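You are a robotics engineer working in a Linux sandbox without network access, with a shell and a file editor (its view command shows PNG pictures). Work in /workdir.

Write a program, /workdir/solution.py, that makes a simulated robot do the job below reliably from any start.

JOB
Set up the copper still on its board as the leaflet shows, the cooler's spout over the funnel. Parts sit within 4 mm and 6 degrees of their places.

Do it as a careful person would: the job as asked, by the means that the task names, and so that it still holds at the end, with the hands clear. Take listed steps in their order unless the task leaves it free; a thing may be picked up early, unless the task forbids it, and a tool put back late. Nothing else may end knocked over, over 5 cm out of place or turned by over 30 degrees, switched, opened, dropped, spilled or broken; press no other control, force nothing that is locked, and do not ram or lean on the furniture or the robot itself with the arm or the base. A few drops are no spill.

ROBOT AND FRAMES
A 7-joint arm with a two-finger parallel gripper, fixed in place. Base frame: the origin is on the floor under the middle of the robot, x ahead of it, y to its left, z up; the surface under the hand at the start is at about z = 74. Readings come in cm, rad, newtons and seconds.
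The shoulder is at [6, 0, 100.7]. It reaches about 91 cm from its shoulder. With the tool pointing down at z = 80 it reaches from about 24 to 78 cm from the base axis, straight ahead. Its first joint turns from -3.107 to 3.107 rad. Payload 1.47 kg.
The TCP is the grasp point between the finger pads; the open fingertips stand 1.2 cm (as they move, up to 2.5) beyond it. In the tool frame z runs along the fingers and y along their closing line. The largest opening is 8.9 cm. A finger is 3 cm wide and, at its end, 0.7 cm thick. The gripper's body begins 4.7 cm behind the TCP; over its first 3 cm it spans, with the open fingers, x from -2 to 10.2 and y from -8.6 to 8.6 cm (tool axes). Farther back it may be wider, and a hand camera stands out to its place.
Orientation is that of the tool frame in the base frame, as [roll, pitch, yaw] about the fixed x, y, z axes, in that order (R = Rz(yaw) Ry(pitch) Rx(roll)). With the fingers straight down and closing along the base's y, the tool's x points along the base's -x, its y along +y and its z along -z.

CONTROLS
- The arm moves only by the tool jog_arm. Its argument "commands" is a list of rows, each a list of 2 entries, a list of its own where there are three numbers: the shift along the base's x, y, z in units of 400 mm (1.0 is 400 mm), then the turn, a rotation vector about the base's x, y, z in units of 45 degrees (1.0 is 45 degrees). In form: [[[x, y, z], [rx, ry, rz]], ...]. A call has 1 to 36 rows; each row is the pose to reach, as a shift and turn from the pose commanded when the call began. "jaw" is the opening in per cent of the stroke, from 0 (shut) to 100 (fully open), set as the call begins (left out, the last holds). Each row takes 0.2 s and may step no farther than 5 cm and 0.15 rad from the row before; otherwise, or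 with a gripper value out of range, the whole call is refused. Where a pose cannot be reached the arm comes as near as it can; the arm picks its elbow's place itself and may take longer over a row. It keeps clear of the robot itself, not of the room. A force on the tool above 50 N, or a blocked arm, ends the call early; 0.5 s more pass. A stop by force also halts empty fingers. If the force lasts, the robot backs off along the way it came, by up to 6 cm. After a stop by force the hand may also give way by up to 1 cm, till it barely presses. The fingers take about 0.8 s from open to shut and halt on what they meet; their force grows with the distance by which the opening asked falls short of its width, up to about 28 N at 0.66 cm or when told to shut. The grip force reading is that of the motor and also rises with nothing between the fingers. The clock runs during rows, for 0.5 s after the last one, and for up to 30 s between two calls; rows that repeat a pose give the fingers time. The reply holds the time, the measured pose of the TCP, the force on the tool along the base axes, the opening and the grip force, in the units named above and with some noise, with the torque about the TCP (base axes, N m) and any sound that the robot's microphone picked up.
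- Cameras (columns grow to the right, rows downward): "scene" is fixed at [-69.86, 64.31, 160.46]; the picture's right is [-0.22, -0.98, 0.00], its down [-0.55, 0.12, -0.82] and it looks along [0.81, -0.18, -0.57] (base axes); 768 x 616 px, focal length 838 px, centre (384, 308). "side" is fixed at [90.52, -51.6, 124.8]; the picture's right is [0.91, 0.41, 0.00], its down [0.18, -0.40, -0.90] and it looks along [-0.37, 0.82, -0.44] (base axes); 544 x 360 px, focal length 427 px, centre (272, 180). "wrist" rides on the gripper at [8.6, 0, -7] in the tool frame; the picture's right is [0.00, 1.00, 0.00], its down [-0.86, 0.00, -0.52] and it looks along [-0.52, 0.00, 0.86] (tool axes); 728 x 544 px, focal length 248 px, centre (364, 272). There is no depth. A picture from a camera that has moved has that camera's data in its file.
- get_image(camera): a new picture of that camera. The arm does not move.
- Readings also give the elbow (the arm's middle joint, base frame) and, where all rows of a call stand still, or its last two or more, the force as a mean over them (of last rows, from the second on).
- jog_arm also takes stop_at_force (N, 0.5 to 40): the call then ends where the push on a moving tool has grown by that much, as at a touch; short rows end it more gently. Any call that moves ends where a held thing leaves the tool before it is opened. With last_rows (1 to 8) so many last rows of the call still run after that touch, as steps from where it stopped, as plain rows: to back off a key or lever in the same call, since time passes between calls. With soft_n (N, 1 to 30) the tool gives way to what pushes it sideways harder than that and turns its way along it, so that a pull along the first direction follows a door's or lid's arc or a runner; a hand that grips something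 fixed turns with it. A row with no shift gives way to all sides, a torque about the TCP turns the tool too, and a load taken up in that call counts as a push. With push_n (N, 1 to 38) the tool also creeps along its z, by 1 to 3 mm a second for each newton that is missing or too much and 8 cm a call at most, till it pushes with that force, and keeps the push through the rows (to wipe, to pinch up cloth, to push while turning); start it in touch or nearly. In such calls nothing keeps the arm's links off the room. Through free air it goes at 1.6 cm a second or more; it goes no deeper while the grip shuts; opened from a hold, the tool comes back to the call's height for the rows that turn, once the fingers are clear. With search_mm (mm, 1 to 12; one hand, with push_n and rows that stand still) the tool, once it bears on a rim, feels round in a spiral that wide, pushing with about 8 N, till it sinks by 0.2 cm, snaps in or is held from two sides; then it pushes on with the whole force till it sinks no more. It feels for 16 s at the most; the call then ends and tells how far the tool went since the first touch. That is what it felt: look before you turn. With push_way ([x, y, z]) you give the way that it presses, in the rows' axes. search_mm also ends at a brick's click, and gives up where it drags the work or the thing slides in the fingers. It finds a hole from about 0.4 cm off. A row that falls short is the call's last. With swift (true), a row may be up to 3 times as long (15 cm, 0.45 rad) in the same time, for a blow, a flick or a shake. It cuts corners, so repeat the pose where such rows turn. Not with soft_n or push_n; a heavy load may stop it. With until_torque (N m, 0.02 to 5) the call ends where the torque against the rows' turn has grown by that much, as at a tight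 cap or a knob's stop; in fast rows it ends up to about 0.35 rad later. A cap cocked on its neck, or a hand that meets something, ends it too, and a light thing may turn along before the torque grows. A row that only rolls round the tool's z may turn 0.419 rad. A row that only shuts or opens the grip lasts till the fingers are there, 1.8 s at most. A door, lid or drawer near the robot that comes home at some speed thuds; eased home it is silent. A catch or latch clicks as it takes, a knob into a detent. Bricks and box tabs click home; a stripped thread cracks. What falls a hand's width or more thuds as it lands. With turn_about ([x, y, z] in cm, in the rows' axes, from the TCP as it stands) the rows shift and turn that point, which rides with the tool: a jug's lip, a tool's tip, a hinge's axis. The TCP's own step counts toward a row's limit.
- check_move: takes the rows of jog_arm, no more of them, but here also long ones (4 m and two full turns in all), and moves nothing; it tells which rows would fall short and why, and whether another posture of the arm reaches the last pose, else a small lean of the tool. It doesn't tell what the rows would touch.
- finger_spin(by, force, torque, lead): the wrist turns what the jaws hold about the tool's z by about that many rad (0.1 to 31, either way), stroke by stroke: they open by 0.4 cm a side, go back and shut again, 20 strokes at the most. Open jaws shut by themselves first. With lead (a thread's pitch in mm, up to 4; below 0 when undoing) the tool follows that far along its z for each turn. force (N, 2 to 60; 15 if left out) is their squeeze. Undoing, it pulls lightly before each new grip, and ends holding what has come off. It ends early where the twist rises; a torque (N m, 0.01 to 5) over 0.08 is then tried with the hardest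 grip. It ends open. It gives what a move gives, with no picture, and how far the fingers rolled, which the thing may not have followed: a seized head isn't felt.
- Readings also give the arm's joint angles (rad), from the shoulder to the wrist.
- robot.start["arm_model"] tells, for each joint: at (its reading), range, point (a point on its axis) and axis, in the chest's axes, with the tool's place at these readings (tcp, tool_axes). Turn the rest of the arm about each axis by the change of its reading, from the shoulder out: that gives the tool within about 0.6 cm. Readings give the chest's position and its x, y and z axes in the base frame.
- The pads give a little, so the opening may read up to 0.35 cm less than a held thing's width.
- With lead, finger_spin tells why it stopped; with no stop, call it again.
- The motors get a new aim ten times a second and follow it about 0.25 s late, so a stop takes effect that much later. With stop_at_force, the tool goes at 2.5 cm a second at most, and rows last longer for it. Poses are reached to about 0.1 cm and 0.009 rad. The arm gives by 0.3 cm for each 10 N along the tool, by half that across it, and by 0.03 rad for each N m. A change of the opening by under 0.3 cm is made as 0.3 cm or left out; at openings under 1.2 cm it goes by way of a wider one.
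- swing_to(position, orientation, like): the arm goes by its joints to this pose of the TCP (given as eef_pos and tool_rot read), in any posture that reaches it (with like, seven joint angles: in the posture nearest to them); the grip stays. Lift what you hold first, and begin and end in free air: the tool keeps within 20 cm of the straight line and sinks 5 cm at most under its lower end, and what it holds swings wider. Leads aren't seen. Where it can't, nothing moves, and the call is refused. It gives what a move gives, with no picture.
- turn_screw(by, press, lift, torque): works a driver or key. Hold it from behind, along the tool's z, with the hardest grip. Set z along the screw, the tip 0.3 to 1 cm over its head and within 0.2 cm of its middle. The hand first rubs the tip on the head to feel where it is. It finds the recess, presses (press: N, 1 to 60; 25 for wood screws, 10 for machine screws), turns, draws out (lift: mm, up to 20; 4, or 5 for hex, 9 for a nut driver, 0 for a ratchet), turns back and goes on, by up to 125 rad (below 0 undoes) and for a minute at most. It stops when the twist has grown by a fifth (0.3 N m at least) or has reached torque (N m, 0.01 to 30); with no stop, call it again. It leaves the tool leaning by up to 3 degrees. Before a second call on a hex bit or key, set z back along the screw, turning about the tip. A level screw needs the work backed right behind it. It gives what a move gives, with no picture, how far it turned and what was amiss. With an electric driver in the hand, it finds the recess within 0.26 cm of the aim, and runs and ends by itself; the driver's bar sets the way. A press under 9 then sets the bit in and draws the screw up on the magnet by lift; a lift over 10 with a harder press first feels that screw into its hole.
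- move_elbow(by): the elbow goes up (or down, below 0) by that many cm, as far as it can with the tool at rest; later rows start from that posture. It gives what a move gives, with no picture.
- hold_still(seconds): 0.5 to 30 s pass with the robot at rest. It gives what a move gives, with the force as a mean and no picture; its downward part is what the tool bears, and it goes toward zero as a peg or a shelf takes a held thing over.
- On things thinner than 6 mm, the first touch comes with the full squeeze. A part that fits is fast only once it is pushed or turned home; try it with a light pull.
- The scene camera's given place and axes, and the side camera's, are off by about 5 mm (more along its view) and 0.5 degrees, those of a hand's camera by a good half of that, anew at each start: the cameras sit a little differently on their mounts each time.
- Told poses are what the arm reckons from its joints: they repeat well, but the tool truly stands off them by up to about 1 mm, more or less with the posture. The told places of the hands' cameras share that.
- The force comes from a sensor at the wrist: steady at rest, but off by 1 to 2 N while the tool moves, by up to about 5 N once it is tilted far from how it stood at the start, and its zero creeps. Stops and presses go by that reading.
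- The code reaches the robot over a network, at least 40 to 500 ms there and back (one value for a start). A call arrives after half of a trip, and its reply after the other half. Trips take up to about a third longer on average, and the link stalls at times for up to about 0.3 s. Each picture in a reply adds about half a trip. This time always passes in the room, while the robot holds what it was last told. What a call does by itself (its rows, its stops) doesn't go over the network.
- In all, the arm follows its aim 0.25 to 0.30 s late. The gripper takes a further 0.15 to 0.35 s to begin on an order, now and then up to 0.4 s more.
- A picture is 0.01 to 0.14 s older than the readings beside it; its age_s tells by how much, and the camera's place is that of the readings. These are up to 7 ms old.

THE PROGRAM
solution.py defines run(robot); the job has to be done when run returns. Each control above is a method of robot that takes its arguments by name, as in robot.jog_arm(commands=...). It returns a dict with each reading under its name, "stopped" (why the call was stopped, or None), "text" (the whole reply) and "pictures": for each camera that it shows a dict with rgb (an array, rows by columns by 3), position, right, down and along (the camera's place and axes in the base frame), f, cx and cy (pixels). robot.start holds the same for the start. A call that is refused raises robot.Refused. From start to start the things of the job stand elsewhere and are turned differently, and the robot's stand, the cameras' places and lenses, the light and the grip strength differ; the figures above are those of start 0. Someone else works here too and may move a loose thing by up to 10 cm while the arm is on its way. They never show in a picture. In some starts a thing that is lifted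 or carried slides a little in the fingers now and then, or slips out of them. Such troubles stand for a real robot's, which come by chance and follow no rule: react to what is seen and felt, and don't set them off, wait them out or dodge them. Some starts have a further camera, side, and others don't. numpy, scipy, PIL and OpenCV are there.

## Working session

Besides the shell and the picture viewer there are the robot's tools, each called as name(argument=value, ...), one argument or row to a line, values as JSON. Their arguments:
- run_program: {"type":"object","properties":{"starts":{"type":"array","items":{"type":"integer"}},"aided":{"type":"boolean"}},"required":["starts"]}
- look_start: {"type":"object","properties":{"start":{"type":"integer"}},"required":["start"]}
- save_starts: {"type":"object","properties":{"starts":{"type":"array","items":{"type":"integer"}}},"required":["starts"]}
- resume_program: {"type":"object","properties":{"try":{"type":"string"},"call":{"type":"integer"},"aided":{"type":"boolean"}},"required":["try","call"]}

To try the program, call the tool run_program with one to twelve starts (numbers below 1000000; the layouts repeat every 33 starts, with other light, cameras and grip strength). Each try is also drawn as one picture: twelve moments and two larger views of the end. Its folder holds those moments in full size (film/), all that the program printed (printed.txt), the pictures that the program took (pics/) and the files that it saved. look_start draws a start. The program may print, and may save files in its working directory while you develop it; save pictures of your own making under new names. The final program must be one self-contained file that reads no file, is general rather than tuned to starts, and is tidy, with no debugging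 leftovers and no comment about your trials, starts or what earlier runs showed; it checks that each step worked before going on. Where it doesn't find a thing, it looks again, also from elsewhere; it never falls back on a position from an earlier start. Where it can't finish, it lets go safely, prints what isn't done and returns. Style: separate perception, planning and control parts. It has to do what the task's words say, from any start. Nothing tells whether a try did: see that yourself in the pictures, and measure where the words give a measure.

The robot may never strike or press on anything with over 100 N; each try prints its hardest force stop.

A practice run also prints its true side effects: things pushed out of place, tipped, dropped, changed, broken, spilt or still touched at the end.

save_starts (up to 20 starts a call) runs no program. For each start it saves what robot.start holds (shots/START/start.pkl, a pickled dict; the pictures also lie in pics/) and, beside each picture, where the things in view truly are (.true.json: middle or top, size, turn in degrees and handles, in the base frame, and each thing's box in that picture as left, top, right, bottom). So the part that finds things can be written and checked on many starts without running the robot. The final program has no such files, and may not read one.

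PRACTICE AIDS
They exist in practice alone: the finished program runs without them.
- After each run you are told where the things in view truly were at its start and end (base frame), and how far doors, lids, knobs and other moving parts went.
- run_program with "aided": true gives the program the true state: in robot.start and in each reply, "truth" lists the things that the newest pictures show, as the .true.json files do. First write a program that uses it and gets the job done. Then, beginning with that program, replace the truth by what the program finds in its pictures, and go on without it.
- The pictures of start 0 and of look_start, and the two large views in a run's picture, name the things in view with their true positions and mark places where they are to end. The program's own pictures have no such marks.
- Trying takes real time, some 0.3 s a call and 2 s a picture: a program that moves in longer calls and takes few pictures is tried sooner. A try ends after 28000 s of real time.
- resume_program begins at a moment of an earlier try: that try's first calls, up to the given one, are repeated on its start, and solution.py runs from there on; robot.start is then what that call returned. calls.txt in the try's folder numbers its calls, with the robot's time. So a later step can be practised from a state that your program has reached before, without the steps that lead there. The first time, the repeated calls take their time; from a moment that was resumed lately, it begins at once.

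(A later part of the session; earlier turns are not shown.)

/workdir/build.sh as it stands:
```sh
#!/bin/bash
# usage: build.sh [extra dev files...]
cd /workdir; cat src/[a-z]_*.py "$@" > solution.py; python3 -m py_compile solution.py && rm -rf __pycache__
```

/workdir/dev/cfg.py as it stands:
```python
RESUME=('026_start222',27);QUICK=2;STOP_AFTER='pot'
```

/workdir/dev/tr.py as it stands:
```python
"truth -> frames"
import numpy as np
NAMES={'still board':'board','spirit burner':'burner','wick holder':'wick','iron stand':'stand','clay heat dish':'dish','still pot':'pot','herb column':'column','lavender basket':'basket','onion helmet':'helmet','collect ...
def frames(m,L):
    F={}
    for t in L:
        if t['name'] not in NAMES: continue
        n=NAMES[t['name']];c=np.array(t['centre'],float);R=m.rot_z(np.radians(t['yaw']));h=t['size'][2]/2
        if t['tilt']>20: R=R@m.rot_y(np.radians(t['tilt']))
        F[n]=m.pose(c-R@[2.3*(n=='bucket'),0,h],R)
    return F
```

```bash
cd /workdir; cat dev/hooks.py; cat dev/extra.py; cat dev/t22.py; time OMP_NUM_THREADS=1 python3 dev/t22.py 2>&1 | tail -30
```

```text
# ---- dev hooks ----
import sys,os,pickle,time
sys.path.insert(0,'/workdir/dev')
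import tr as _tr
np.set_printoptions(suppress=True,linewidth=200,precision=2)
class _M: pass
_m=_M();_m.rot_z,_m.rot_y,_m.pose=rot_z,rot_y,pose
D=_M();D.truth={};D.raw={};D.n=0;D.calls=0;D.t0=time.time();D.job=None;D.log=open('log.txt','w',buffering=1);D.depth=0
def _p(*a): print(*a,file=D.log)
_print=print
def print(*a,**k):
    e=sys.exc_info()[1]
    if e is not None and not isinstance(e,(Setback,SystemExit)) and 'file' not in k: import traceback;_print('EXC',traceback.format_exc()[-700:]);traceback.print_exc(file=D.log)
    if 'file' not in k: _print('!!',*a,'[call %d pic %d]'%(D.calls,D.n),file=D.log);_print(*a,'[call %d pic %d]'%(D.calls,D.n))
    else: _print(*a,**k)
def _truth(L):
    if L:
        D.truth.update(_tr.frames(_m,L));D.raw.update({_tr.NAMES.get(t['name'],t['name']):t for t in L})
def _err(name,frame):
    if name not in D.raw or frame is None: return ''
    t=D.raw[name];c=apply(frame,[2.3*(name=='bucket'),0,t['size'][2]/2])
    return 'err %s lean %.1f/%s'%(c-t['centre'],np.degrees(lean_of(frame)),t['tilt'])+(' dyaw %.1f'%np.degrees(wrap(yaw_of(frame)-np.radians(t['yaw']),np.pi/2 if name=='stand' else 2*np.pi)) if has_yaw(name) else '')
class _Robot:
    def __init__(s,r): s.r=r;s.start=r.start;s.Refused=r.Refused;_truth(r.start.get('truth'));pickle.dump(r.start,open('start.pkl','wb'))
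    def __getattr__(s,k):
        f=getattr(s.r,k)
        def g(**kw):
            D.calls+=1
            o=f(**kw);_truth(o.get('truth'))
            if k=='get_image':
                a=D.job.arm;p=dict(o['pictures'][kw['camera']]);p.update(nominal=D.job.watch.mount.nominal,tcp=a.tool[:3,3],R=a.tool[:3,:3],q=a.joints,opening=a.opening,truth=o.get('truth'),things=dict(D.job.watch.things),mount=D.job.watch.mount.error.copy(),call=D.calls,bench=D.job.watch.bench,field=D.job.watch.field,transfer=None if D.job.mover.transfer is None else (D.job.mover.transfer.step.part,D.job.mover.grasp))
                p['rgb']=cv2.imencode('.png',p['rgb'])[1]
                pickle.dump(p,open('p%03d.pkl'%D.n,'wb'));_p(' [pic %d call %d %ds]'%(D.n,D.calls,time.time()-D.t0));D.n+=1
            elif o['stopped'] or k!='jog_arm' or 'short' in o['text'] or 'jaw' in kw or 'stop_at_force' in kw or 'heard' in o['text'] or 'sound' in o['text']:
                _p('  call',D.calls,k,{a:round(b,1) for a,b in kw.items() if a in('jaw','stop_at_force')},'->',np.array(o['eef_pos']),'F',np.array(o['force']),'open',o['opening'],o['grasp_force'],(o['stopped'] or '')[:60],*(['q',np.array(o['joint angles'])] if 'stop_at_force' not in kw else []),*[l for l in o['text'].split('\n') if 'sound' in l or 'heard' in l or 'short' in l])
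            return o
        return g
def _wrapfit(name):
    f=getattr(Watch,name)
    def g(s,what,*a,**k):
        n=getattr(what,'part',what);before=s.things.get(n);t=time.time();r=f(s,what,*a,**k)
        if name=='in_hand': before=s.things[n]
        if name=='at_seat': before=a[0]
        if r is None or (name=='check' and r.score>.5): return r
        mv='' if before is None or r.frame is None else 'moved %s %.1fdeg'%(r.frame[:3,3]-before[:3,3],np.degrees(separation(r.frame,before)[1]))
        _p('  %s %s sc %.2f sup %.2f n %d'%(name,n,r.score,r.support,r.count),mv,_err(n,r.frame),*(('at',r.frame[:3,3],'%.0fs'%(time.time()-t)) if name=='_sight' and r.frame is not None else ()));return r
    setattr(Watch,name,g)
for _n in('follow','in_hand','settle','at_seat','check','_sight'): _wrapfit(_n)
_fa=Watch.find_all
def _fa2(s,*a):
    _fa(s,*a);_p('mount',s.mount.error[:3],np.degrees(s.mount.error[3:]),'missing',s.missing)
Watch.find_all=_fa2
_mv=Mover.move
def _mv2(s,r):
    st=r.step;_p('== %s%s call %d %ds'%(st.part,' ASIDE' if st.spot is not None else '',D.calls,time.time()-D.t0),'tilt %.0f'%np.degrees(np.arccos(-r.grasp[2,2])),to_polar(r.pick),to_polar(r.place),'q3 %.1f'%s.arm.joints[2])
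    if st.spot is not None: print('aside',st.part)
    _mv(s,r)
Mover.move=_mv2
_fd=Mover._feel_down
def _fd2(s,pl):
    r=_fd(s,pl);_p('  touch short %.2f'%r,(s.arm.tool-pl)[:3,3])
    if r>=SEATED: print('jam',s.transfer.step.part,'%.2f'%r)
    return r
Mover._feel_down=_fd2
_cp=Lookout.check_placed
def _cp2(s,step,seat):
    _cp(s,step,seat);n=step.part
    _p('  PLACED',n,'misfit %.2f'%misfit(step,s.watch.things),apply(inverse(s.watch.things['board']),s.watch.things[n][:3,3])-step.place,*(('TRUE',apply(inverse(D.truth['board']),D.truth[n][:3,3])-step.place,D.raw[n]['tilt']) if n in D.truth and 'board' in D.truth else ()))
    if misfit(step,s.watch.things)>1: print('misfit',n,'%.2f'%misfit(step,s.watch.things))
Lookout.check_placed=_cp2
def run(robot):
    D.job=Job(_Robot(robot));D.job.run();print('real %ds'%(time.time()-D.t0))
# STOP_AFTER / DROPS (start-independent list of (part, height)) test hooks
_ns=Job._next_step
if 'STOP_AFTER' in globals():
    Job._next_step=lambda j:(lambda s:s if s and STEPS.index(s)<=STEPS.index(STEP_OF[STOP_AFTER]) else None)(_ns(j));Job._inspect=lambda j:None
if 'DROPS' in globals():
    _dl=Mover._deliver;_rng=np.random.default_rng();_todo=None
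    def _dl2(s):
        global _todo
        if _todo is None: _todo=list(DROPS[int(os.getcwd().split('start')[-1])%len(DROPS)])
        tr=s.transfer;n=tr.step.part
        if n in _todo and tr.step.spot is None:
            _todo.remove(n);a=s.arm
            way=plan_route(s.others,a.tool,shifted(tr.place,tr.step.rise*UP),a.joints,a.opening,load_points(n,tr.grasp))
            T=[leg.at(x) for leg in way[0] for x in eased(leg.count(3.2,.11))];k=min(int(_rng.integers(4,10)),len(T)-3)
            a.jog(T[:k-2]);a.jog(T[k-2:k+2],min(a.opening+1.2,8.8));a.set_opening(0)
            print('DROP',n,'from',(T[k]@inverse(tr.grasp))[:3,3]);raise Setback('test drop')
        _dl(s)
    Mover._deliver=_dl2
if 'QUICK' in globals():
    _pl=Job._plan
    def _pl2(j,planner,step):
        t=time.time();r=_pl(j,planner,step)
        if time.time()-t>15: _p('  planned %ds'%(time.time()-t))
        if r is None and planner is plan_next:
            j.fails=getattr(j,'fails',0)+1
            if j.fails>=QUICK or time.time()-t>60: print('NO PLAN',step.part,j.watch.things[step.part][:3,3],np.degrees(lean_of(j.watch.things[step.part])));j.lookout.photo();raise SystemExit
        return r
    Job._plan=_pl2
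    _jr=Job.run
    def _jr2(j):
        try: _jr(j)
        except SystemExit: pass
    Job.run=_jr2
if 'TOPPLE' in globals():
    _dl3=Mover._deliver;_done=[]
    def _dl4(s):
        tr=s.transfer;a=s.arm;w=s.watch
        if tr.step.part=='pipe' and not _done:
            _done.append(1);seat=seat_of(tr.step,w.things);side=-np.sign(seat[:3,1]@(seat[:3,3]-SHOULDER))*TOPPLE;rng=np.random.default_rng()
            for spot in free_spots('pipe',w.things,w.bench,a.tool[:3,3],True):
                for yaw in rng.uniform(0,7,8):
                    g=spot@pose([0,0,.5])@pose(rotation=rot_z(yaw))@laid('pipe',rot_x(side*.35)@rot_y(-.29));T=shifted(g@tr.grasp,4*UP)
                    way=plan_route(s.others,a.tool,T,a.joints,a.opening,load_points('pipe',tr.grasp)) if abs(to_polar(T)[3])<2.5 else None
                    if way:
                        a.glide(way[0],3.2,.11);a.move_to(g@tr.grasp);a.set_opening(5);a.move_to(backed_off(a.tool,7));a.set_opening(0);raise Setback('test topple')
        _dl3(s)
    Mover._deliver=_dl4
from clean import *
import show,t23,tr
show.m=m
r=Run('028_start255');w=r.w;st=m.STEP_OF['flask'];w.things=m.built_before(st,w.things);seat=m.seat_of(st,w.things);w.things['flask']=seat
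def rep(tag,w,seat,P):
    f=w.fit('flask',seat,P,.4,.08);s0=f.support;v=w.vouch('flask',f,P,True);a=w.at_seat('flask',seat,P);w.things['flask']=seat;c=w.check('flask',P)
    print(tag,'%.2f vouched %.2f col %.2f'%(s0,v.support,v.colour),f.frame[:3,3]-seat[:3,3],'at_seat %.2f'%a.score,a.frame[:3,3]-seat[:3,3],'%.1f'%np.degrees(m.lean_of(a.frame)),'check',c and '%.2f'%c.score)
for ks in ([165],[168],[170],[172],[199],[165,168,170,172],[188,190,194],[309],[311],[313],[309,311,313],r.ids[1:9]): rep(ks,w,seat,[r.pic(k,4.8) for k in ks])
for kind,R,k in t23.data:
    if kind=='at_seat':
        p=show.load(R,k);w.things=dict(p['things']);rep((R[-8:],k),w,m.seat_of(st,w.things),[show.picture(p)])
[309, 311, 313] 0.35 vouched 0.26 col -0.70 [-0.62 -0.32 -0.  ] at_seat 0.05 [-0.62 -0.32 -0.  ] 0.0 check -0.08
[5, 7, 10, 14, 17, 19, 22, 25] 0.24 vouched 0.13 col -0.62 [-0.1   0.07 -0.  ] at_seat -0.05 [-0.1   0.07 -0.  ] 0.0 check -0.07
('start150', 44) 0.62 vouched 0.62 col 0.73 [-0.01 -0.    0.  ] at_seat 0.84 [-0.01 -0.    0.  ] 0.0 check 0.88
('start150', 45) 0.80 vouched 0.80 col 0.76 [0.01 0.04 0.  ] at_seat 1.03 [0.01 0.04 0.  ] 0.0 check 0.90
('start150', 46) 0.67 vouched 0.67 col 0.39 [-0.01  0.04 -0.  ] at_seat 0.79 [-0.01  0.04 -0.  ] 0.0 check 0.78
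('start150', 47) 0.75 vouched 0.75 col 0.40 [0.05 0.13 0.  ] at_seat 0.87 [0.05 0.13 0.  ] 0.0 check 0.88
('start157', 41) 0.65 vouched 0.65 col 0.72 [-0.03  0.01  0.  ] at_seat 0.87 [-0.03  0.01  0.  ] 0.0 check 0.87
('start157', 42) 0.57 vouched 0.57 col 0.82 [-0.03  0.03  0.  ] at_seat 0.82 [-0.03  0.03  0.  ] 0.0 check 0.81
('start157', 43) 0.65 vouched 0.65 col 0.34 [-0.06  0.04  0.  ] at_seat 0.75 [-0.06  0.04  0.  ] 0.0 check 0.69
('start157', 44) 0.62 vouched 0.62 col 0.32 [-0.06  0.03  0.  ] at_seat 0.72 [-0.06  0.03  0.  ] 0.0 check 0.74
('start164', 42) 0.60 vouched 0.60 col 0.73 [-0.03  0.01 -0.  ] at_seat 0.82 [-0.03  0.01 -0.  ] 0.0 check 0.82
('start169', 55) 0.64 vouched 0.64 col 0.36 [0.01 0.04 0.  ] at_seat 0.75 [0.01 0.04 0.  ] 0.0 check 0.73
('start177', 74) 0.76 vouched 0.76 col 0.78 [ 0.01  0.02 -0.  ] at_seat 0.99 [ 0.01  0.02 -0.  ] 0.0 check 1.01
('start177', 75) 0.85 vouched 0.85 col 0.38 [-0.03 -0.01 -0.  ] at_seat 0.96 [-0.03 -0.01 -0.  ] 0.0 check 0.98
('start177', 76) 0.65 vouched 0.65 col 0.02 [0.05 0.08 0.  ] at_seat 0.66 [0.05 0.08 0.  ] 0.0 check 0.67
('start177', 77) 0.85 vouched 0.85 col 0.45 [-0.03  0.07 -0.  ] at_seat 0.99 [-0.03  0.07 -0.  ] 0.0 check 0.97
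('start195', 35) 0.53 vouched 0.53 col 0.62 [-0.   -0.02  0.  ] at_seat 0.72 [-0.   -0.02  0.  ] 0.0 check 0.70
('start202', 54) 0.65 vouched 0.65 col 0.43 [ 0.05 -0.02  0.  ] at_seat 0.78 [ 0.05 -0.02  0.  ] 0.0 check 0.78
('start202', 55) 0.77 vouched 0.77 col 0.56 [-0.03  0.02  0.  ] at_seat 0.93 [-0.03  0.02  0.  ] 0.0 check 0.91
('start202', 56) 0.67 vouched 0.67 col 0.34 [ 0.   -0.05  0.  ] at_seat 0.77 [ 0.   -0.05  0.  ] 0.0 check 0.77
('start202', 57) 0.68 vouched 0.68 col 0.06 [ 0.05 -0.07  0.  ] at_seat 0.70 [ 0.05 -0.07  0.  ] 0.0 check 0.73
('start223', 34) 0.64 vouched 0.64 col 0.73 [-0.   -0.03  0.  ] at_seat 0.86 [-0.   -0.03  0.  ] 0.0 check 0.84
('start224', 47) 0.54 vouched 0.54 col 0.75 [-0.04  0.02  0.  ] at_seat 0.77 [-0.04  0.02  0.  ] 0.0 check 0.82
('start224', 48) 0.54 vouched 0.54 col 0.75 [ 0.02 -0.02  0.  ] at_seat 0.77 [ 0.02 -0.02  0.  ] 0.0 check 0.88
('start224', 49) 0.58 vouched 0.58 col 0.22 [ 0.01 -0.01  0.  ] at_seat 0.65 [ 0.01 -0.01  0.  ] 0.0 check 0.65
('start224', 50) 0.57 vouched 0.57 col 0.39 [ 0.02 -0.1  -0.  ] at_seat 0.69 [ 0.02 -0.1  -0.  ] 0.0 check 0.68
('start233', 34) 0.76 vouched 0.76 col 0.68 [-0.02 -0.05  0.  ] at_seat 0.96 [-0.02 -0.05  0.  ] 0.0 check 0.96
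('start233', 35) 0.87 vouched 0.87 col 0.61 [-0.  0.  0.] at_seat 1.05 [-0.  0.  0.] 0.0 check 1.06
('start233', 36) 0.71 vouched 0.71 col 0.15 [-0.01 -0.02  0.  ] at_seat 0.76 [-0.01 -0.02  0.  ] 0.0 check 0.77
('start233', 37) 0.76 vouched 0.76 col 0.39 [-0.02 -0.11 -0.  ] at_seat 0.87 [-0.02 -0.11 -0.  ] 0.0 check 0.90
real	0m55.214s
user	0m53.645s
sys	0m1.561s
```

```bash
cd /workdir; echo "QUICK=3" > dev/cfg.py; ./build.sh dev/hooks.py dev/cfg.py dev/extra.py; free -m; df -h /workdir | tail -1; du -sh runs
```

```text
               total        used        free      shared  buff/cache   available
Mem:            3984         362        3478          13         379        3622
Swap:              0           0           0
/dev/vda        252G  5.5G   76G   7% /
3.6G	runs
```

run_program(
  starts=[330,331,336,337,338,340,343,344],
  aided=true,
)

```text
start 330: the program ran to its end; ended at 580 s after 212 calls; force stops 0; side effects: none; picture: runs/029_start330/film.png
truly, at the start (base frame, cm): still board middle [45.8, 45.3, 75.1], turned -48.0 degrees; spirit burner middle [17.9, 34.0, 76.1], turned 156.0 degrees; wick holder middle [36.1, 25.5, 75.7], turned 39.0 degrees; iron stand middle [31.4, 77.6, 77.9], turned -65.0 degrees; clay heat dish middle [15.7, 64.7, 75.0], turned -21.0 degrees; still pot middle [14.2, 45.6, 78.2], turned -45.0 degrees; herb column middle [32.9, 32.8, 76.9], turned -49.0 degrees; lavender basket middle [38.0, 17.2, 77.0], turned -133.0 degrees; onion helmet middle [45.3, 22.4, 77.7], turned -47.0 degrees; collecting flask middle [75.4, -3.5, 76.8], turned -42.0 degrees; enamel funnel middle [26.5, 38.9, 75.9], turned -89.0 degrees; cooler pedestal middle [73.3, 23.8, 78.6], turned -35.0 degrees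; cooler bucket middle [60.2, 13.3, 78.3], turned -48.0 degrees; cooling coil middle [55.1, 0.9, 79.8], turned -20.0 degrees; swan neck pipe middle [69.5, 4.4, 80.1], turned -135.0 degrees; dial thermometer middle [23.6, 24.9, 75.7], turned 18.0 degrees
truly, at the end (base frame, cm): still board middle [45.8, 45.3, 75.1], turned -48.0 degrees; spirit burner middle [37.4, 54.5, 77.7], turned 65.0 degrees; iron stand middle [37.5, 54.5, 79.5], turned -47.0 degrees; clay heat dish middle [37.4, 54.6, 83.8], turned -68.0 degrees; still pot middle [37.4, 54.7, 88.0], turned -66.0 degrees; herb column middle [37.4, 54.7, 93.9], turned -37.0 degrees; lavender basket middle [37.3, 54.6, 95.6], turned -106.0 degrees; onion helmet middle [37.4, 54.7, 99.3], turned -19.0 degrees; collecting flask middle [56.3, 33.7, 78.4], turned -15.0 degrees; enamel funnel middle [56.3, 33.6, 81.6], turned -123.0 degrees; cooler pedestal middle [50.5, 40.1, 80.2], turned -8.0 degrees; cooler bucket middle [52.2, 38.5, 88.5], turned -46.0 degrees; cooling coil middle [50.5, 40.1, 91.1], turned 23.0 degrees; swan neck pipe middle [44.0, 47.4, 101.4], turned -48.0 degrees; dial thermometer middle [37.4, 54.6, 106.5], turned 15.0 degrees
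The still is set up. [call 212 pic 63]
real 1238s [call 212 pic 63]

start 331: the program ran to its end; ended at 1009 s after 305 calls; force stops 0; side effects: none; picture: runs/029_start331/film.png
truly, at the start (base frame, cm): still board middle [60.0, -20.5, 75.1], turned -97.0 degrees; spirit burner middle [43.9, -10.1, 76.1], turned 77.0 degrees; wick holder middle [37.7, -15.8, 75.1], turned -50.0 degrees; iron stand middle [59.7, 12.1, 77.9], turned 5.0 degrees; clay heat dish middle [41.8, 20.5, 75.0], turned -101.0 degrees; still pot middle [39.9, 2.0, 78.2], turned 22.0 degrees; herb column middle [41.4, -17.8, 76.9], turned -87.0 degrees; lavender basket middle [46.0, -29.4, 77.0], turned -91.0 degrees; onion helmet middle [43.9, -37.4, 77.7], turned 173.0 degrees; collecting flask middle [35.4, -45.3, 76.8], turned -1.0 degrees; enamel funnel middle [35.2, -31.0, 75.9], turned 92.0 degrees; cooler pedestal middle [65.1, -57.5, 78.6], turned 73.0 degrees; cooler bucket middle [47.1, -55.1, 78.3], turned -96.0 degrees; cooling coil middle [35.4, -54.2, 79.8], turned -178.0 degrees; swan neck pipe middle [47.2, -66.0, 80.1], turned 180.0 degrees; dial thermometer middle [35.2, -37.3, 75.7], turned 104.0 degrees
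truly, at the end (base frame, cm): still board middle [60.0, -20.5, 75.1], turned -97.0 degrees; spirit burner middle [61.6, -8.2, 77.7], turned 9.0 degrees; wick holder middle [61.6, -8.2, 80.1], turned 82.0 degrees; iron stand middle [61.5, -8.1, 79.5], turned -7.0 degrees; clay heat dish middle [61.5, -8.1, 83.8], turned 146.0 degrees; still pot middle [61.6, -8.1, 88.0], turned 15.0 degrees; herb column middle [61.6, -8.2, 93.9], turned -35.0 degrees; lavender basket middle [61.6, -8.2, 95.6], turned -68.0 degrees; onion helmet middle [61.7, -8.2, 99.3], turned -148.0 degrees; collecting flask middle [58.1, -36.2, 78.4], turned 7.0 degrees; enamel funnel middle [58.0, -36.2, 81.6], turned 100.0 degrees; cooler pedestal middle [59.2, -27.6, 80.2], turned 96.0 degrees; cooler bucket middle [58.9, -29.8, 88.5], turned -97.0 degrees; cooling coil middle [59.2, -27.6, 91.1], turned -139.0 degrees; swan neck pipe middle [60.5, -17.9, 101.4], turned -97.0 degrees; dial thermometer middle [61.7, -8.3, 106.5], turned 82.0 degrees
aside column [call 45 pic 14]
aside wick [call 56 pic 17]
aside wick [call 60 pic 18]
Setback: the wick is not where it was. [call 63 pic 19]
aside wick [call 95 pic 25]
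aside wick [call 116 pic 31]
The still is set up. [call 305 pic 84]
real 1922s [call 305 pic 84]

start 336: the program ran to its end; ended at 795 s after 327 calls; force stops 0; side effects: none; picture: runs/029_start336/film.png
truly, at the start (base frame, cm): still board middle [57.1, -19.3, 75.1], turned -89.0 degrees; spirit burner middle [47.8, 5.5, 76.1], turned -108.0 degrees; wick holder middle [39.8, -8.9, 75.7], turned -113.0 degrees; iron stand middle [60.0, 10.8, 77.9], turned 85.0 degrees; clay heat dish middle [44.0, 28.6, 75.0], turned 76.0 degrees; still pot middle [34.3, 8.0, 78.2], turned -114.0 degrees; herb column middle [31.2, -31.3, 76.9], turned -151.0 degrees; lavender basket middle [39.1, -18.4, 77.0], turned -83.0 degrees; onion helmet middle [42.1, -28.7, 77.7], turned -118.0 degrees; collecting flask middle [30.5, -59.3, 76.8], turned 154.0 degrees; enamel funnel middle [32.7, -19.0, 76.3], turned -90.0 degrees; cooler pedestal middle [60.8, -48.2, 78.6], turned 51.0 degrees; cooler bucket middle [46.6, -49.4, 78.3], turned -89.0 degrees; cooling coil middle [34.2, -48.7, 79.8], turned -150.0 degrees; swan neck pipe middle [47.2, -61.0, 80.1], turned 180.0 degrees; dial thermometer middle [44.6, -11.6, 75.7], turned 180.0 degrees
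truly, at the end (base frame, cm): still board middle [57.2, -19.3, 75.1], turned -89.0 degrees; spirit burner middle [57.0, -6.9, 77.7], turned 133.0 degrees; wick holder middle [56.9, -6.9, 80.1], turned -112.0 degrees; iron stand middle [56.9, -6.8, 79.5], turned 91.0 degrees; clay heat dish middle [57.0, -6.8, 83.8], turned 18.0 degrees; still pot middle [57.2, -6.8, 88.0], turned -138.0 degrees; herb column middle [57.3, -6.8, 93.9], turned -119.0 degrees; lavender basket middle [57.2, -6.9, 95.6], turned -66.0 degrees; onion helmet middle [57.3, -6.8, 99.3], turned -87.0 degrees; collecting flask middle [57.5, -35.0, 78.4], turned -160.0 degrees; enamel funnel middle [57.5, -35.1, 81.6], turned -28.0 degrees; cooler pedestal middle [57.4, -26.3, 80.2], turned 67.0 degrees; cooler bucket middle [57.5, -28.7, 88.5], turned -88.0 degrees; cooling coil middle [57.5, -26.4, 91.1], turned -119.0 degrees; swan neck pipe middle [57.4, -16.6, 101.4], turned -89.0 degrees; dial thermometer middle [44.6, -11.6, 75.7], turned 180.0 degrees
jam pot 0.32 [call 76 pic 23]
Setback: the fingers missed the thermometer. [call 198 pic 57]
Setback: the fingers missed the thermometer. [call 215 pic 61]
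Setback: the fingers missed the thermometer. [call 234 pic 65]
Setback: the fingers missed the thermometer. [call 253 pic 69]
Setback: the fingers missed the thermometer. [call 272 pic 73]
Setback: the fingers missed the thermometer. [call 289 pic 77]
Setback: the fingers missed the thermometer. [call 307 pic 81]
Setback: the fingers missed the thermometer. [call 326 pic 85]
Stopped: too much went wrong. [call 327 pic 85]
Not done: thermometer. [call 327 pic 85]
real 1634s [call 327 pic 85]

start 337: the program ran to its end; ended at 583 s after 209 calls; force stops 0; side effects: none; picture: runs/029_start337/film.png
truly, at the start (base frame, cm): still board middle [59.1, -24.4, 75.1], turned -90.0 degrees; spirit burner middle [46.5, -9.5, 76.1], turned -92.0 degrees; wick holder middle [35.6, -37.3, 75.7], turned 177.0 degrees; iron stand middle [66.1, 7.8, 77.9], turned -95.0 degrees; clay heat dish middle [51.8, 23.4, 75.0], turned -84.0 degrees; still pot middle [39.2, 3.5, 78.2], turned 134.0 degrees; herb column middle [44.0, -19.5, 76.9], turned 109.0 degrees; lavender basket middle [32.4, -44.6, 77.0], turned 113.0 degrees; onion helmet middle [43.0, -29.5, 77.7], turned -5.0 degrees; collecting flask middle [42.2, -40.7, 76.8], turned 19.0 degrees; enamel funnel middle [31.2, -9.2, 75.9], turned 96.0 degrees; cooler pedestal middle [63.7, -55.9, 78.6], turned -104.0 degrees; cooler bucket middle [50.3, -53.5, 78.3], turned -89.0 degrees; cooling coil middle [37.8, -56.3, 79.8], turned 158.0 degrees; swan neck pipe middle [47.2, -66.0, 80.1], turned 180.0 degrees; dial thermometer middle [39.6, -11.6, 75.7], turned -148.0 degrees
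truly, at the end (base frame, cm): still board middle [59.1, -24.4, 75.1], turned -90.0 degrees; spirit burner middle [59.2, -12.0, 77.7], turned -92.0 degrees; wick holder middle [59.2, -11.9, 80.1], turned -168.0 degrees; iron stand middle [59.1, -11.9, 79.5], turned -90.0 degrees; clay heat dish middle [59.0, -11.8, 83.8], turned -131.0 degrees; still pot middle [59.1, -11.9, 88.0], turned 119.0 degrees; herb column middle [59.1, -11.9, 93.9], turned 124.0 degrees; lavender basket middle [59.0, -12.0, 95.6], turned 153.0 degrees; onion helmet middle [59.1, -12.0, 99.3], turned 25.0 degrees; collecting flask middle [59.0, -40.1, 78.4], turned 34.0 degrees; enamel funnel middle [59.0, -40.1, 81.6], turned 140.0 degrees; cooler pedestal middle [59.0, -31.4, 80.2], turned -90.0 degrees; cooler bucket middle [59.0, -33.8, 88.5], turned -90.0 degrees; cooling coil middle [58.9, -31.4, 91.1], turned -172.0 degrees; swan neck pipe middle [59.0, -21.6, 101.4], turned -90.0 degrees; dial thermometer middle [59.1, -11.8, 106.5], turned 166.0 degrees
The still is set up. [call 209 pic 59]
real 1292s [call 209 pic 59]

start 338: the program ran to its end; ended at 579 s after 215 calls; force stops 0; side effects: none; picture: runs/029_start338/film.png
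truly, at the start (base frame, cm): still board middle [61.5, 6.0, 75.1], turned -90.0 degrees; spirit burner middle [51.2, 30.4, 76.1], turned 176.0 degrees; wick holder middle [53.7, 43.1, 75.7], turned -136.0 degrees; iron stand middle [65.0, 36.2, 77.9], turned -105.0 degrees; clay heat dish middle [61.8, 54.6, 75.0], turned 128.0 degrees; still pot middle [40.4, 34.3, 78.2], turned -82.0 degrees; herb column middle [44.4, 11.9, 76.9], turned -92.0 degrees; lavender basket middle [47.9, 3.4, 77.0], turned -66.0 degrees; onion helmet middle [47.1, -9.2, 77.7], turned 82.0 degrees; collecting flask middle [36.9, -7.9, 76.8], turned 176.0 degrees; enamel funnel middle [37.7, 6.0, 76.3], turned -90.0 degrees; cooler pedestal middle [55.1, -43.3, 78.6], turned 99.0 degrees; cooler bucket middle [70.5, -25.0, 78.3], turned 9.0 degrees; cooling coil middle [50.4, -23.2, 79.8], turned 114.0 degrees; swan neck pipe middle [52.2, -36.0, 80.1], turned 180.0 degrees; dial thermometer middle [37.7, 11.0, 76.1], turned -90.0 degrees
truly, at the end (base frame, cm): still board middle [61.5, 6.0, 75.1], turned -90.0 degrees; spirit burner middle [61.6, 18.6, 77.7], turned -143.0 degrees; wick holder middle [61.6, 18.6, 80.1], turned 180.0 degrees; iron stand middle [61.6, 18.6, 79.5], turned -90.0 degrees; clay heat dish middle [61.6, 18.6, 83.8], turned -156.0 degrees; still pot middle [61.5, 18.6, 88.0], turned -109.0 degrees; herb column middle [61.5, 18.6, 93.9], turned -122.0 degrees; lavender basket middle [61.6, 18.6, 95.6], turned -51.0 degrees; onion helmet middle [61.5, 18.6, 99.3], turned 112.0 degrees; collecting flask middle [61.5, -9.7, 78.4], turned 179.0 degrees; enamel funnel middle [61.5, -9.7, 81.6], turned 165.0 degrees; cooler pedestal middle [61.6, -1.1,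 80.2], turned 144.0 degrees; cooler bucket middle [61.6, -3.4, 88.5], turned -90.0 degrees; cooling coil middle [61.6, -1.0, 91.1], turned 143.0 degrees; swan neck pipe middle [61.6, 8.8, 101.4], turned -90.0 degrees; dial thermometer middle [61.6, 18.5, 106.5], turned -75.0 degrees
jam flask 0.45 [call 124 pic 35]
jam pipe 1.18 [call 191 pic 55]
The still is set up. [call 215 pic 62]
real 1273s [call 215 pic 62]

start 340: the program ran to its end; ended at 519 s after 202 calls; force stops 0; side effects: none; picture: runs/029_start340/film.png
truly, at the start (base frame, cm): still board middle [59.4, 26.8, 75.1], turned -44.0 degrees; spirit burner middle [39.1, 25.1, 76.1], turned 104.0 degrees; wick holder middle [56.9, -9.2, 75.7], turned -146.0 degrees; iron stand middle [37.4, 45.5, 77.9], turned -44.0 degrees; clay heat dish middle [14.8, 45.5, 75.0], turned -150.0 degrees; still pot middle [28.4, 31.5, 78.2], turned -45.0 degrees; herb column middle [46.5, 19.3, 76.9], turned -45.0 degrees; lavender basket middle [53.7, 14.9, 77.0], turned 127.0 degrees; onion helmet middle [58.8, 7.5, 77.7], turned -30.0 degrees; collecting flask middle [61.1, -4.1, 76.8], turned 56.0 degrees; enamel funnel middle [48.6, 3.9, 75.9], turned -1.0 degrees; cooler pedestal middle [86.0, 10.5, 78.6], turned 71.0 degrees; cooler bucket middle [78.1, -0.5, 78.3], turned -45.0 degrees; cooling coil middle [71.0, -10.4, 79.8], turned 18.0 degrees; swan neck pipe middle [83.6, -9.7, 80.1], turned -135.0 degrees; dial thermometer middle [42.6, 14.1, 75.7], turned -165.0 degrees
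truly, at the end (base frame, cm): still board middle [59.4, 26.8, 75.1], turned -44.0 degrees; spirit burner middle [50.6, 35.5, 77.7], turned 135.0 degrees; wick holder middle [50.6, 35.5, 80.1], turned -144.0 degrees; iron stand middle [50.4, 35.5, 79.5], turned -43.0 degrees; clay heat dish middle [50.4, 35.5, 83.8], turned 120.0 degrees; still pot middle [50.4, 35.5, 88.0], turned -70.0 degrees; herb column middle [50.4, 35.5, 93.9], turned -44.0 degrees; lavender basket middle [50.5, 35.6, 95.6], turned 143.0 degrees; onion helmet middle [50.4, 35.5, 99.3], turned -14.0 degrees; collecting flask middle [70.8, 16.1, 78.4], turned 73.0 degrees; enamel funnel middle [70.9, 16.0, 81.6], turned 15.0 degrees; cooler pedestal middle [64.6, 22.0, 80.2], turned 73.0 degrees; cooler bucket middle [66.2, 20.4, 88.5], turned -44.0 degrees; cooling coil middle [64.6, 22.1, 91.1], turned 49.0 degrees; swan neck pipe middle [57.6, 28.8, 101.4], turned -44.0 degrees; dial thermometer middle [50.5, 35.6, 106.5], turned -133.0 degrees
The still is set up. [call 202 pic 57]
real 1176s [call 202 pic 57]

start 343: the program ran to its end; ended at 864 s after 306 calls; force stops 0; side effects: none; picture: runs/029_start343/film.png
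truly, at the start (base frame, cm): still board middle [56.1, -24.7, 75.1], turned -93.0 degrees; spirit burner middle [41.8, -7.6, 76.1], turned -10.0 degrees; wick holder middle [31.8, -31.5, 75.7], turned -107.0 degrees; iron stand middle [61.0, 8.8, 77.9], turned 90.0 degrees; clay heat dish middle [37.0, 25.2, 75.0], turned -160.0 degrees; still pot middle [45.7, 7.2, 78.2], turned -81.0 degrees; herb column middle [29.5, -1.9, 76.9], turned -118.0 degrees; lavender basket middle [38.6, -24.0, 77.0], turned -106.0 degrees; onion helmet middle [41.1, -36.5, 77.7], turned 73.0 degrees; collecting flask middle [29.5, -40.4, 76.8], turned 54.0 degrees; enamel funnel middle [36.5, -15.2, 75.9], turned -12.0 degrees; cooler pedestal middle [63.5, -51.2, 78.6], turned 0.0 degrees; cooler bucket middle [41.2, -55.3, 78.3], turned -138.0 degrees; cooling coil middle [25.7, -55.7, 79.8], turned 175.0 degrees; swan neck pipe middle [42.2, -66.0, 80.1], turned 180.0 degrees; dial thermometer middle [31.4, -21.6, 75.7], turned 103.0 degrees
truly, at the end (base frame, cm): still board middle [56.1, -24.7, 75.1], turned -93.0 degrees; spirit burner middle [56.9, -12.2, 77.7], turned -14.0 degrees; wick holder middle [56.9, -12.3, 80.1], turned -65.0 degrees; iron stand middle [56.8, -12.3, 79.5], turned -4.0 degrees; clay heat dish middle [56.8, -12.3, 83.8], turned 92.0 degrees; still pot middle [56.9, -12.3, 88.0], turned -116.0 degrees; herb column middle [56.9, -12.3, 93.9], turned -137.0 degrees; lavender basket middle [57.0, -12.3, 95.6], turned -94.0 degrees; onion helmet middle [56.9, -12.3, 99.3], turned -99.0 degrees; collecting flask middle [55.0, -40.4, 78.4], turned 73.0 degrees; enamel funnel middle [55.0, -40.4, 81.6], turned -146.0 degrees; cooler pedestal middle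 [55.7, -31.8, 80.2], turned 12.0 degrees; cooler bucket middle [55.5, -34.1, 88.5], turned -93.0 degrees; cooling coil middle [55.7, -31.9, 91.1], turned -143.0 degrees; swan neck pipe middle [56.3, -22.1, 101.4], turned -93.0 degrees; dial thermometer middle [56.8, -12.4, 106.5], turned 144.0 degrees
Setback: the arm did not get through (stopped in row 5: the held thing left the tool; the commanded pose is now the measured one). [call 46 pic 15]
Setback: the arm did not get through (stopped in row 7: the held thing left the tool; the commanded pose is now the measured one). [call 119 pic 35]
Setback: the arm did not get through (stopped in row 5: the held thing left the tool; the commanded pose is now the measured one). [call 176 pic 48]
jam funnel 1.43 [call 209 pic 56]
jam funnel 1.54 [call 215 pic 58]
jam funnel 1.54 [call 218 pic 58]
jam funnel 1.59 [call 221 pic 58]
jam funnel 1.55 [call 224 pic 58]
jam funnel 1.57 [call 227 pic 58]
jam funnel 1.51 [call 230 pic 58]
The still is set up. [call 306 pic 79]
real 1804s [call 306 pic 79]

start 344: the program ran to its end; ended at 537 s after 203 calls; force stops 0; side effects: none; picture: runs/029_start344/film.png
truly, at the start (base frame, cm): still board middle [60.4, 30.1, 75.1], turned -42.0 degrees; spirit burner middle [19.0, 34.3, 76.1], turned 156.0 degrees; wick holder middle [36.2, 42.2, 75.7], turned 147.0 degrees; iron stand middle [41.3, 61.5, 77.9], turned -72.0 degrees; clay heat dish middle [26.4, 51.6, 75.0], turned -81.0 degrees; still pot middle [30.9, 27.8, 78.2], turned 58.0 degrees; herb column middle [47.7, 20.6, 76.9], turned -138.0 degrees; lavender basket middle [59.9, 12.4, 77.0], turned 36.0 degrees; onion helmet middle [51.1, 3.5, 77.7], turned 43.0 degrees; collecting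 flask middle [65.0, 5.1, 76.8], turned -111.0 degrees; enamel funnel middle [58.4, -5.2, 75.9], turned 55.0 degrees; cooler pedestal middle [83.1, 9.9, 78.6], turned -165.0 degrees; cooler bucket middle [76.0, -1.7, 78.3], turned -42.0 degrees; cooling coil middle [70.4, -10.8, 79.8], turned -49.0 degrees; swan neck pipe middle [83.6, -9.7, 80.1], turned -135.0 degrees; dial thermometer middle [40.1, 13.2, 76.1], turned -45.0 degrees
truly, at the end (base frame, cm): still board middle [60.4, 30.1, 75.1], turned -42.0 degrees; spirit burner middle [51.3, 38.6, 77.7], turned 113.0 degrees; wick holder middle [51.3, 38.6, 80.1], turned 135.0 degrees; iron stand middle [51.1, 38.6, 79.5], turned -42.0 degrees; clay heat dish middle [51.1, 38.6, 83.8], turned -123.0 degrees; still pot middle [51.1, 38.5, 88.0], turned 60.0 degrees; herb column middle [51.1, 38.5, 93.9], turned -120.0 degrees; lavender basket middle [51.1, 38.5, 95.6], turned 69.0 degrees; onion helmet middle [51.1, 38.6, 99.3], turned 91.0 degrees; collecting flask middle [72.0, 19.6, 78.4], turned -93.0 degrees; enamel funnel middle [72.1, 19.5, 81.6], turned 28.0 degrees; cooler pedestal middle [65.6, 25.4, 80.2], turned -147.0 degrees; cooler bucket middle [67.3, 23.9, 88.5], turned -42.0 degrees; cooling coil middle [65.6, 25.5, 91.1], turned -16.0 degrees; swan neck pipe middle [58.4, 32.0, 101.4], turned -42.0 degrees; dial thermometer middle [51.1, 38.6, 106.5], turned -27.0 degrees
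The still is set up. [call 203 pic 59]
real 1117s [call 203 pic 59]
```

```bash
cd /workdir; grep -n "thermometer" runs/029_start336/log.txt | head -40; awk '/== thermometer/{c++} c==1||c==2' runs/029_start336/log.txt | cut -c1-220 | head -70
```

```text
29:  _sight thermometer sc 0.82 sup 0.60 n 251  err [-0.05 -0.05  0.05] lean 0.0/0 at [ 44.55 -11.65  74.  ] 4s
48:  follow thermometer sc 0.84 sup 0.61 n 251 moved [-0.03 -0.03  0.  ] 0.0deg err [-0.04 -0.05  0.05] lean 0.0/0
284:== thermometer call 193 1170s tilt 0 [-0.29 40.3  77.81 -0.75 -0.    0.  ] [ -0.13  51.6  108.55  -0.89  -0.    -0.  ] q3 0.1
287:  follow thermometer sc 0.83 sup 0.61 n 119 moved [0.08 0.02 0.  ] 0.0deg err [ 0.07 -0.01  0.05] lean 0.0/0
290:!! Setback: the fingers missed the thermometer. [call 198 pic 57]
296:  at_seat thermometer sc 0.00 sup 0.00 n 0 moved [0. 0. 0.] 0.0deg err [12.53  4.7  30.79] lean 0.0/0
297:  _sight thermometer sc 0.84 sup 0.62 n 182  err [-0.07  0.01  0.05] lean 0.0/0 at [ 44.53 -11.59  74.  ] 0s
303:== thermometer call 210 1256s tilt 0 [-0.29 40.23 77.81 -1.02 -0.    0.  ] [ -0.13  51.6  108.55  -0.89  -0.    -0.  ] q3 0.1
306:  follow thermometer sc 0.74 sup 0.52 n 119 moved [ 0.12 -0.04  0.  ] 0.0deg err [ 0.05 -0.03  0.06] lean 0.0/0
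309:!! Setback: the fingers missed the thermometer. [call 215 pic 61]
317:  at_seat thermometer sc 0.00 sup 0.00 n 0 moved [0. 0. 0.] 0.0deg err [12.53  4.7  30.79] lean 0.0/0
318:  _sight thermometer sc 0.83 sup 0.60 n 183  err [-0.04  0.03  0.06] lean 0.0/0 at [ 44.56 -11.57  74.01] 0s
323:== thermometer call 229 1337s tilt 0 [-0.29 40.26 77.81 -1.02 -0.    0.  ] [ -0.13  51.6  108.55  -0.89  -0.    -0.  ] q3 0.1
326:  follow thermometer sc 0.80 sup 0.58 n 119 moved [ 0.11 -0.02  0.  ] 0.0deg err [0.07 0.02 0.06] lean 0.0/0
329:!! Setback: the fingers missed the thermometer. [call 234 pic 65]
337:  at_seat thermometer sc 0.00 sup 0.00 n 0 moved [0. 0. 0.] 0.0deg err [12.53  4.7  30.79] lean 0.0/0
338:  _sight thermometer sc 0.88 sup 0.65 n 183  err [-0.05 -0.    0.06] lean 0.0/0 at [ 44.55 -11.6   74.01] 0s
343:== thermometer call 248 1402s tilt 0 [-0.29 40.26 77.81 -1.02 -0.    0.  ] [ -0.13  51.6  108.55  -0.89  -0.    -0.  ] q3 0.1
346:  follow thermometer sc 0.78 sup 0.55 n 119 moved [ 0.1  -0.01  0.  ] 0.0deg err [ 0.05 -0.01  0.06] lean 0.0/0
349:!! Setback: the fingers missed the thermometer. [call 253 pic 69]
357:  at_seat thermometer sc 0.00 sup 0.00 n 0 moved [0. 0. 0.] 0.0deg err [12.53  4.7  30.79] lean 0.0/0
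358:  _sight thermometer sc 0.84 sup 0.61 n 183  err [-0.06  0.    0.06] lean 0.0/0 at [ 44.54 -11.6   74.01] 1s
363:== thermometer call 267 1460s tilt 0 [-0.29 40.25 77.82 -0.75  0.    0.  ] [ -0.13  51.6  108.55  -0.89  -0.    -0.  ] q3 0.1
366:  follow thermometer sc 0.82 sup 0.60 n 119 moved [ 0.11 -0.04  0.  ] 0.0deg err [ 0.05 -0.04  0.06] lean 0.0/0
369:!! Setback: the fingers missed the thermometer. [call 272 pic 73]
376:  at_seat thermometer sc 0.00 sup 0.00 n 0 moved [0. 0. 0.] 0.0deg err [12.53  4.7  30.79] lean 0.0/0
377:  _sight thermometer sc 0.85 sup 0.62 n 183  err [-0.07 -0.02  0.06] lean 0.0/0 at [ 44.53 -11.62  74.01] 1s
381:== thermometer call 284 1510s tilt 0 [-0.29 40.24 77.82 -0.75  0.    0.  ] [ -0.13  51.6  108.55  -0.89  -0.    -0.  ] q3 0.2
384:  follow thermometer sc 0.83 sup 0.61 n 119 moved [ 0.14 -0.01  0.  ] 0.0deg err [ 0.07 -0.03  0.06] lean 0.0/0
387:!! Setback: the fingers missed the thermometer. [call 289 pic 77]
394:  at_seat thermometer sc 0.00 sup 0.00 n 0 moved [0. 0. 0.] 0.0deg err [12.53  4.7  30.79] lean 0.0/0
395:  _sight thermometer sc 0.86 sup 0.63 n 183  err [-0.05 -0.01  0.06] lean 0.0/0 at [ 44.55 -11.61  74.01] 0s
400:== thermometer call 302 1560s tilt 0 [-0.29 40.26 77.82 -0.75  0.    0.  ] [ -0.13  51.6  108.55  -0.89  -0.    -0.  ] q3 0.0
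403:  follow thermometer sc 0.83 sup 0.61 n 119 moved [0.11 0.   0.  ] 0.0deg err [ 0.06 -0.    0.07] lean 0.0/0
406:!! Setback: the fingers missed the thermometer. [call 307 pic 81]
414:  at_seat thermometer sc 0.00 sup 0.00 n 0 moved [0. 0. 0.] 0.0deg err [12.53  4.7  30.79] lean 0.0/0
415:  _sight thermometer sc 0.89 sup 0.66 n 183  err [-0.02  0.02  0.07] lean 0.0/0 at [ 44.58 -11.58  74.02] 1s
420:== thermometer call 321 1616s tilt 0 [-0.29 40.28 77.82 -0.76  0.    0.  ] [ -0.13  51.6  108.55  -0.89  -0.    -0.  ] q3 0.1
423:  follow thermometer sc 0.81 sup 0.59 n 119 moved [ 0.07 -0.02  0.  ] 0.0deg err [0.04 0.   0.07] lean 0.0/0
426:!! Setback: the fingers missed the thermometer. [call 326 pic 85]
== thermometer call 193 1170s tilt 0 [-0.29 40.3  77.81 -0.75 -0.    0.  ] [ -0.13  51.6  108.55  -0.89  -0.    -0.  ] q3 0.1
  call 194 jog_arm {'jaw': 63.1} -> [ 44.62 -11.67  84.77] F [ 0.1 -0.3 -0.2] open 5.61 0.1  q [-0.54 -0.03  0.25  2.45  0.    0.72  0.76]
 [pic 56 call 195 1181s]
  follow thermometer sc 0.83 sup 0.61 n 119 moved [0.08 0.02 0.  ] 0.0deg err [ 0.07 -0.01  0.05] lean 0.0/0
  call 196 jog_arm {'stop_at_force': 4.0} -> [ 44.67 -11.63  79.8 ] F [-0.4 -0.2  0.5] open 5.61 0.0 stopped in row 12: the force on the tool changed by as much 
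  call 197 jog_arm {'jaw': 63.1} -> [ 44.67 -11.63  79.81] F [-0.6  0.   0.4] open 5.61 0.0  q [-0.53  0.1   0.24  2.49 -0.04  0.56  0.78]
!! Setback: the fingers missed the thermometer. [call 198 pic 57]
 [pic 57 call 200 1210s]
 [pic 58 call 202 1220s]
  call 203 swing_to {} -> [ 46.63 -12.22  97.99] F [ 0.   0.  -0.4] open 5.61 0.0  q [-0.27 -0.14 -0.19  2.18  0.36  1.16 -1.82]
  call 204 swing_to {} -> [ 46.63 -12.22  97.98] F [ 0.2  0.  -0.3] open 5.61 0.0  q [-0.39 -0.14 -0.07  2.18  0.38  1.16 -1.83]
 [pic 59 call 206 1238s]
  at_seat thermometer sc 0.00 sup 0.00 n 0 moved [0. 0. 0.] 0.0deg err [12.53  4.7  30.79] lean 0.0/0
  _sight thermometer sc 0.84 sup 0.62 n 182  err [-0.07  0.01  0.05] lean 0.0/0 at [ 44.53 -11.59  74.  ] 0s
  call 207 swing_to {} -> [ 46.54 -12.21 103.98] F [ 0.6  0.2 -0.1] open 5.61 0.1  q [-0.95 -0.26  0.76  2.07 -0.18  1.27  1.63]
  call 208 swing_to {} -> [ 46.55 -12.18 103.97] F [ 0.   0.  -0.2] open 5.61 0.1  q [-0.73 -0.22  0.56  2.06 -0.25  1.28  1.68]
  call 209 swing_to {} -> [ 46.53 -12.19 103.97] F [0.2 0.  0. ] open 5.61 0.1  q [-0.41 -0.19  0.28  2.06 -0.31  1.3   1.74]
  call 210 swing_to {} -> [ 46.54 -12.18 103.99] F [ 0.2 -0.3  0. ] open 5.61 0.1  q [-0.16 -0.18  0.05  2.06 -0.35  1.32  1.77]
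  planned 15s
== thermometer call 210 1256s tilt 0 [-0.29 40.23 77.81 -1.02 -0.    0.  ] [ -0.13  51.6  108.55  -0.89  -0.    -0.  ] q3 0.1
  call 211 jog_arm {'jaw': 63.1} -> [ 44.55 -11.58  84.81] F [ 0.  -0.2 -0.1] open 5.61 0.1  q [-0.14 -0.03 -0.15  2.45 -0.01  0.73  1.03]
 [pic 60 call 212 1265s]
  follow thermometer sc 0.74 sup 0.52 n 119 moved [ 0.12 -0.04  0.  ] 0.0deg err [ 0.05 -0.03  0.06] lean 0.0/0
  call 213 jog_arm {'stop_at_force': 4.0} -> [ 44.66 -11.65  79.75] F [-0.6  0.2  0.5] open 5.61 0.2 stopped in row 13: the force on the tool changed by as much 
  call 214 jog_arm {'jaw': 63.1} -> [ 44.66 -11.65  79.76] F [-0.4  0.1  0.3] open 5.61 0.0  q [-0.14  0.1  -0.15  2.49  0.03  0.56  0.99]
!! Setback: the fingers missed the thermometer. [call 215 pic 61]
 [pic 61 call 217 1294s]
 [pic 62 call 219 1302s]
  call 220 swing_to {} -> [ 46.59 -12.17  98.04] F [ 0.   0.1 -0.5] open 5.61 0.1  q [ 0.26 -0.19 -0.68  2.2   0.25  1.12 -1.73]
  call 221 swing_to {} -> [ 46.58 -12.17  98.04] F [ 0.  -0.1 -0.3] open 5.61 0.1  q [ 0.01 -0.16 -0.45  2.19  0.3   1.14 -1.77]
  call 222 swing_to {} -> [ 46.58 -12.17  98.04] F [-0.3  0.  -0.4] open 5.61 0.1  q [-0.22 -0.15 -0.23  2.19  0.34  1.15 -1.8 ]
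  call 223 swing_to {} -> [ 46.62 -12.13  97.98] F [ 0.  -0.1 -0.2] open 5.61 0.1  q [-0.35 -0.15 -0.11  2.19  0.36  1.15 -1.82]
 [pic 63 call 225 1321s]
  at_seat thermometer sc 0.00 sup 0.00 n 0 moved [0. 0. 0.] 0.0deg err [12.53  4.7  30.79] lean 0.0/0
  _sight thermometer sc 0.83 sup 0.60 n 183  err [-0.04  0.03  0.06] lean 0.0/0 at [ 44.56 -11.57  74.01] 0s
  call 226 swing_to {} -> [ 46.53 -12.23 104.05] F [ 0.2 -0.1 -0.2] open 5.61 0.0  q [-0.94 -0.26  0.74  2.06 -0.18  1.27  1.63]
  call 227 swing_to {} -> [ 46.55 -12.23 104.08] F [0.2 0.  0. ] open 5.61 0.1  q [-0.72 -0.22  0.55  2.06 -0.24  1.29  1.68]
  call 228 swing_to {} -> [ 46.51 -12.24 104.02] F [-0.1  0.1 -0.1] open 5.61 0.0  q [-0.41 -0.19  0.27  2.06 -0.31  1.3   1.74]
  call 229 swing_to {} -> [ 46.53 -12.24 104.07] F [ 0.3 -0.3 -0.2] open 5.61 0.1  q [-0.22 -0.18  0.1   2.05 -0.34  1.31  1.76]
```

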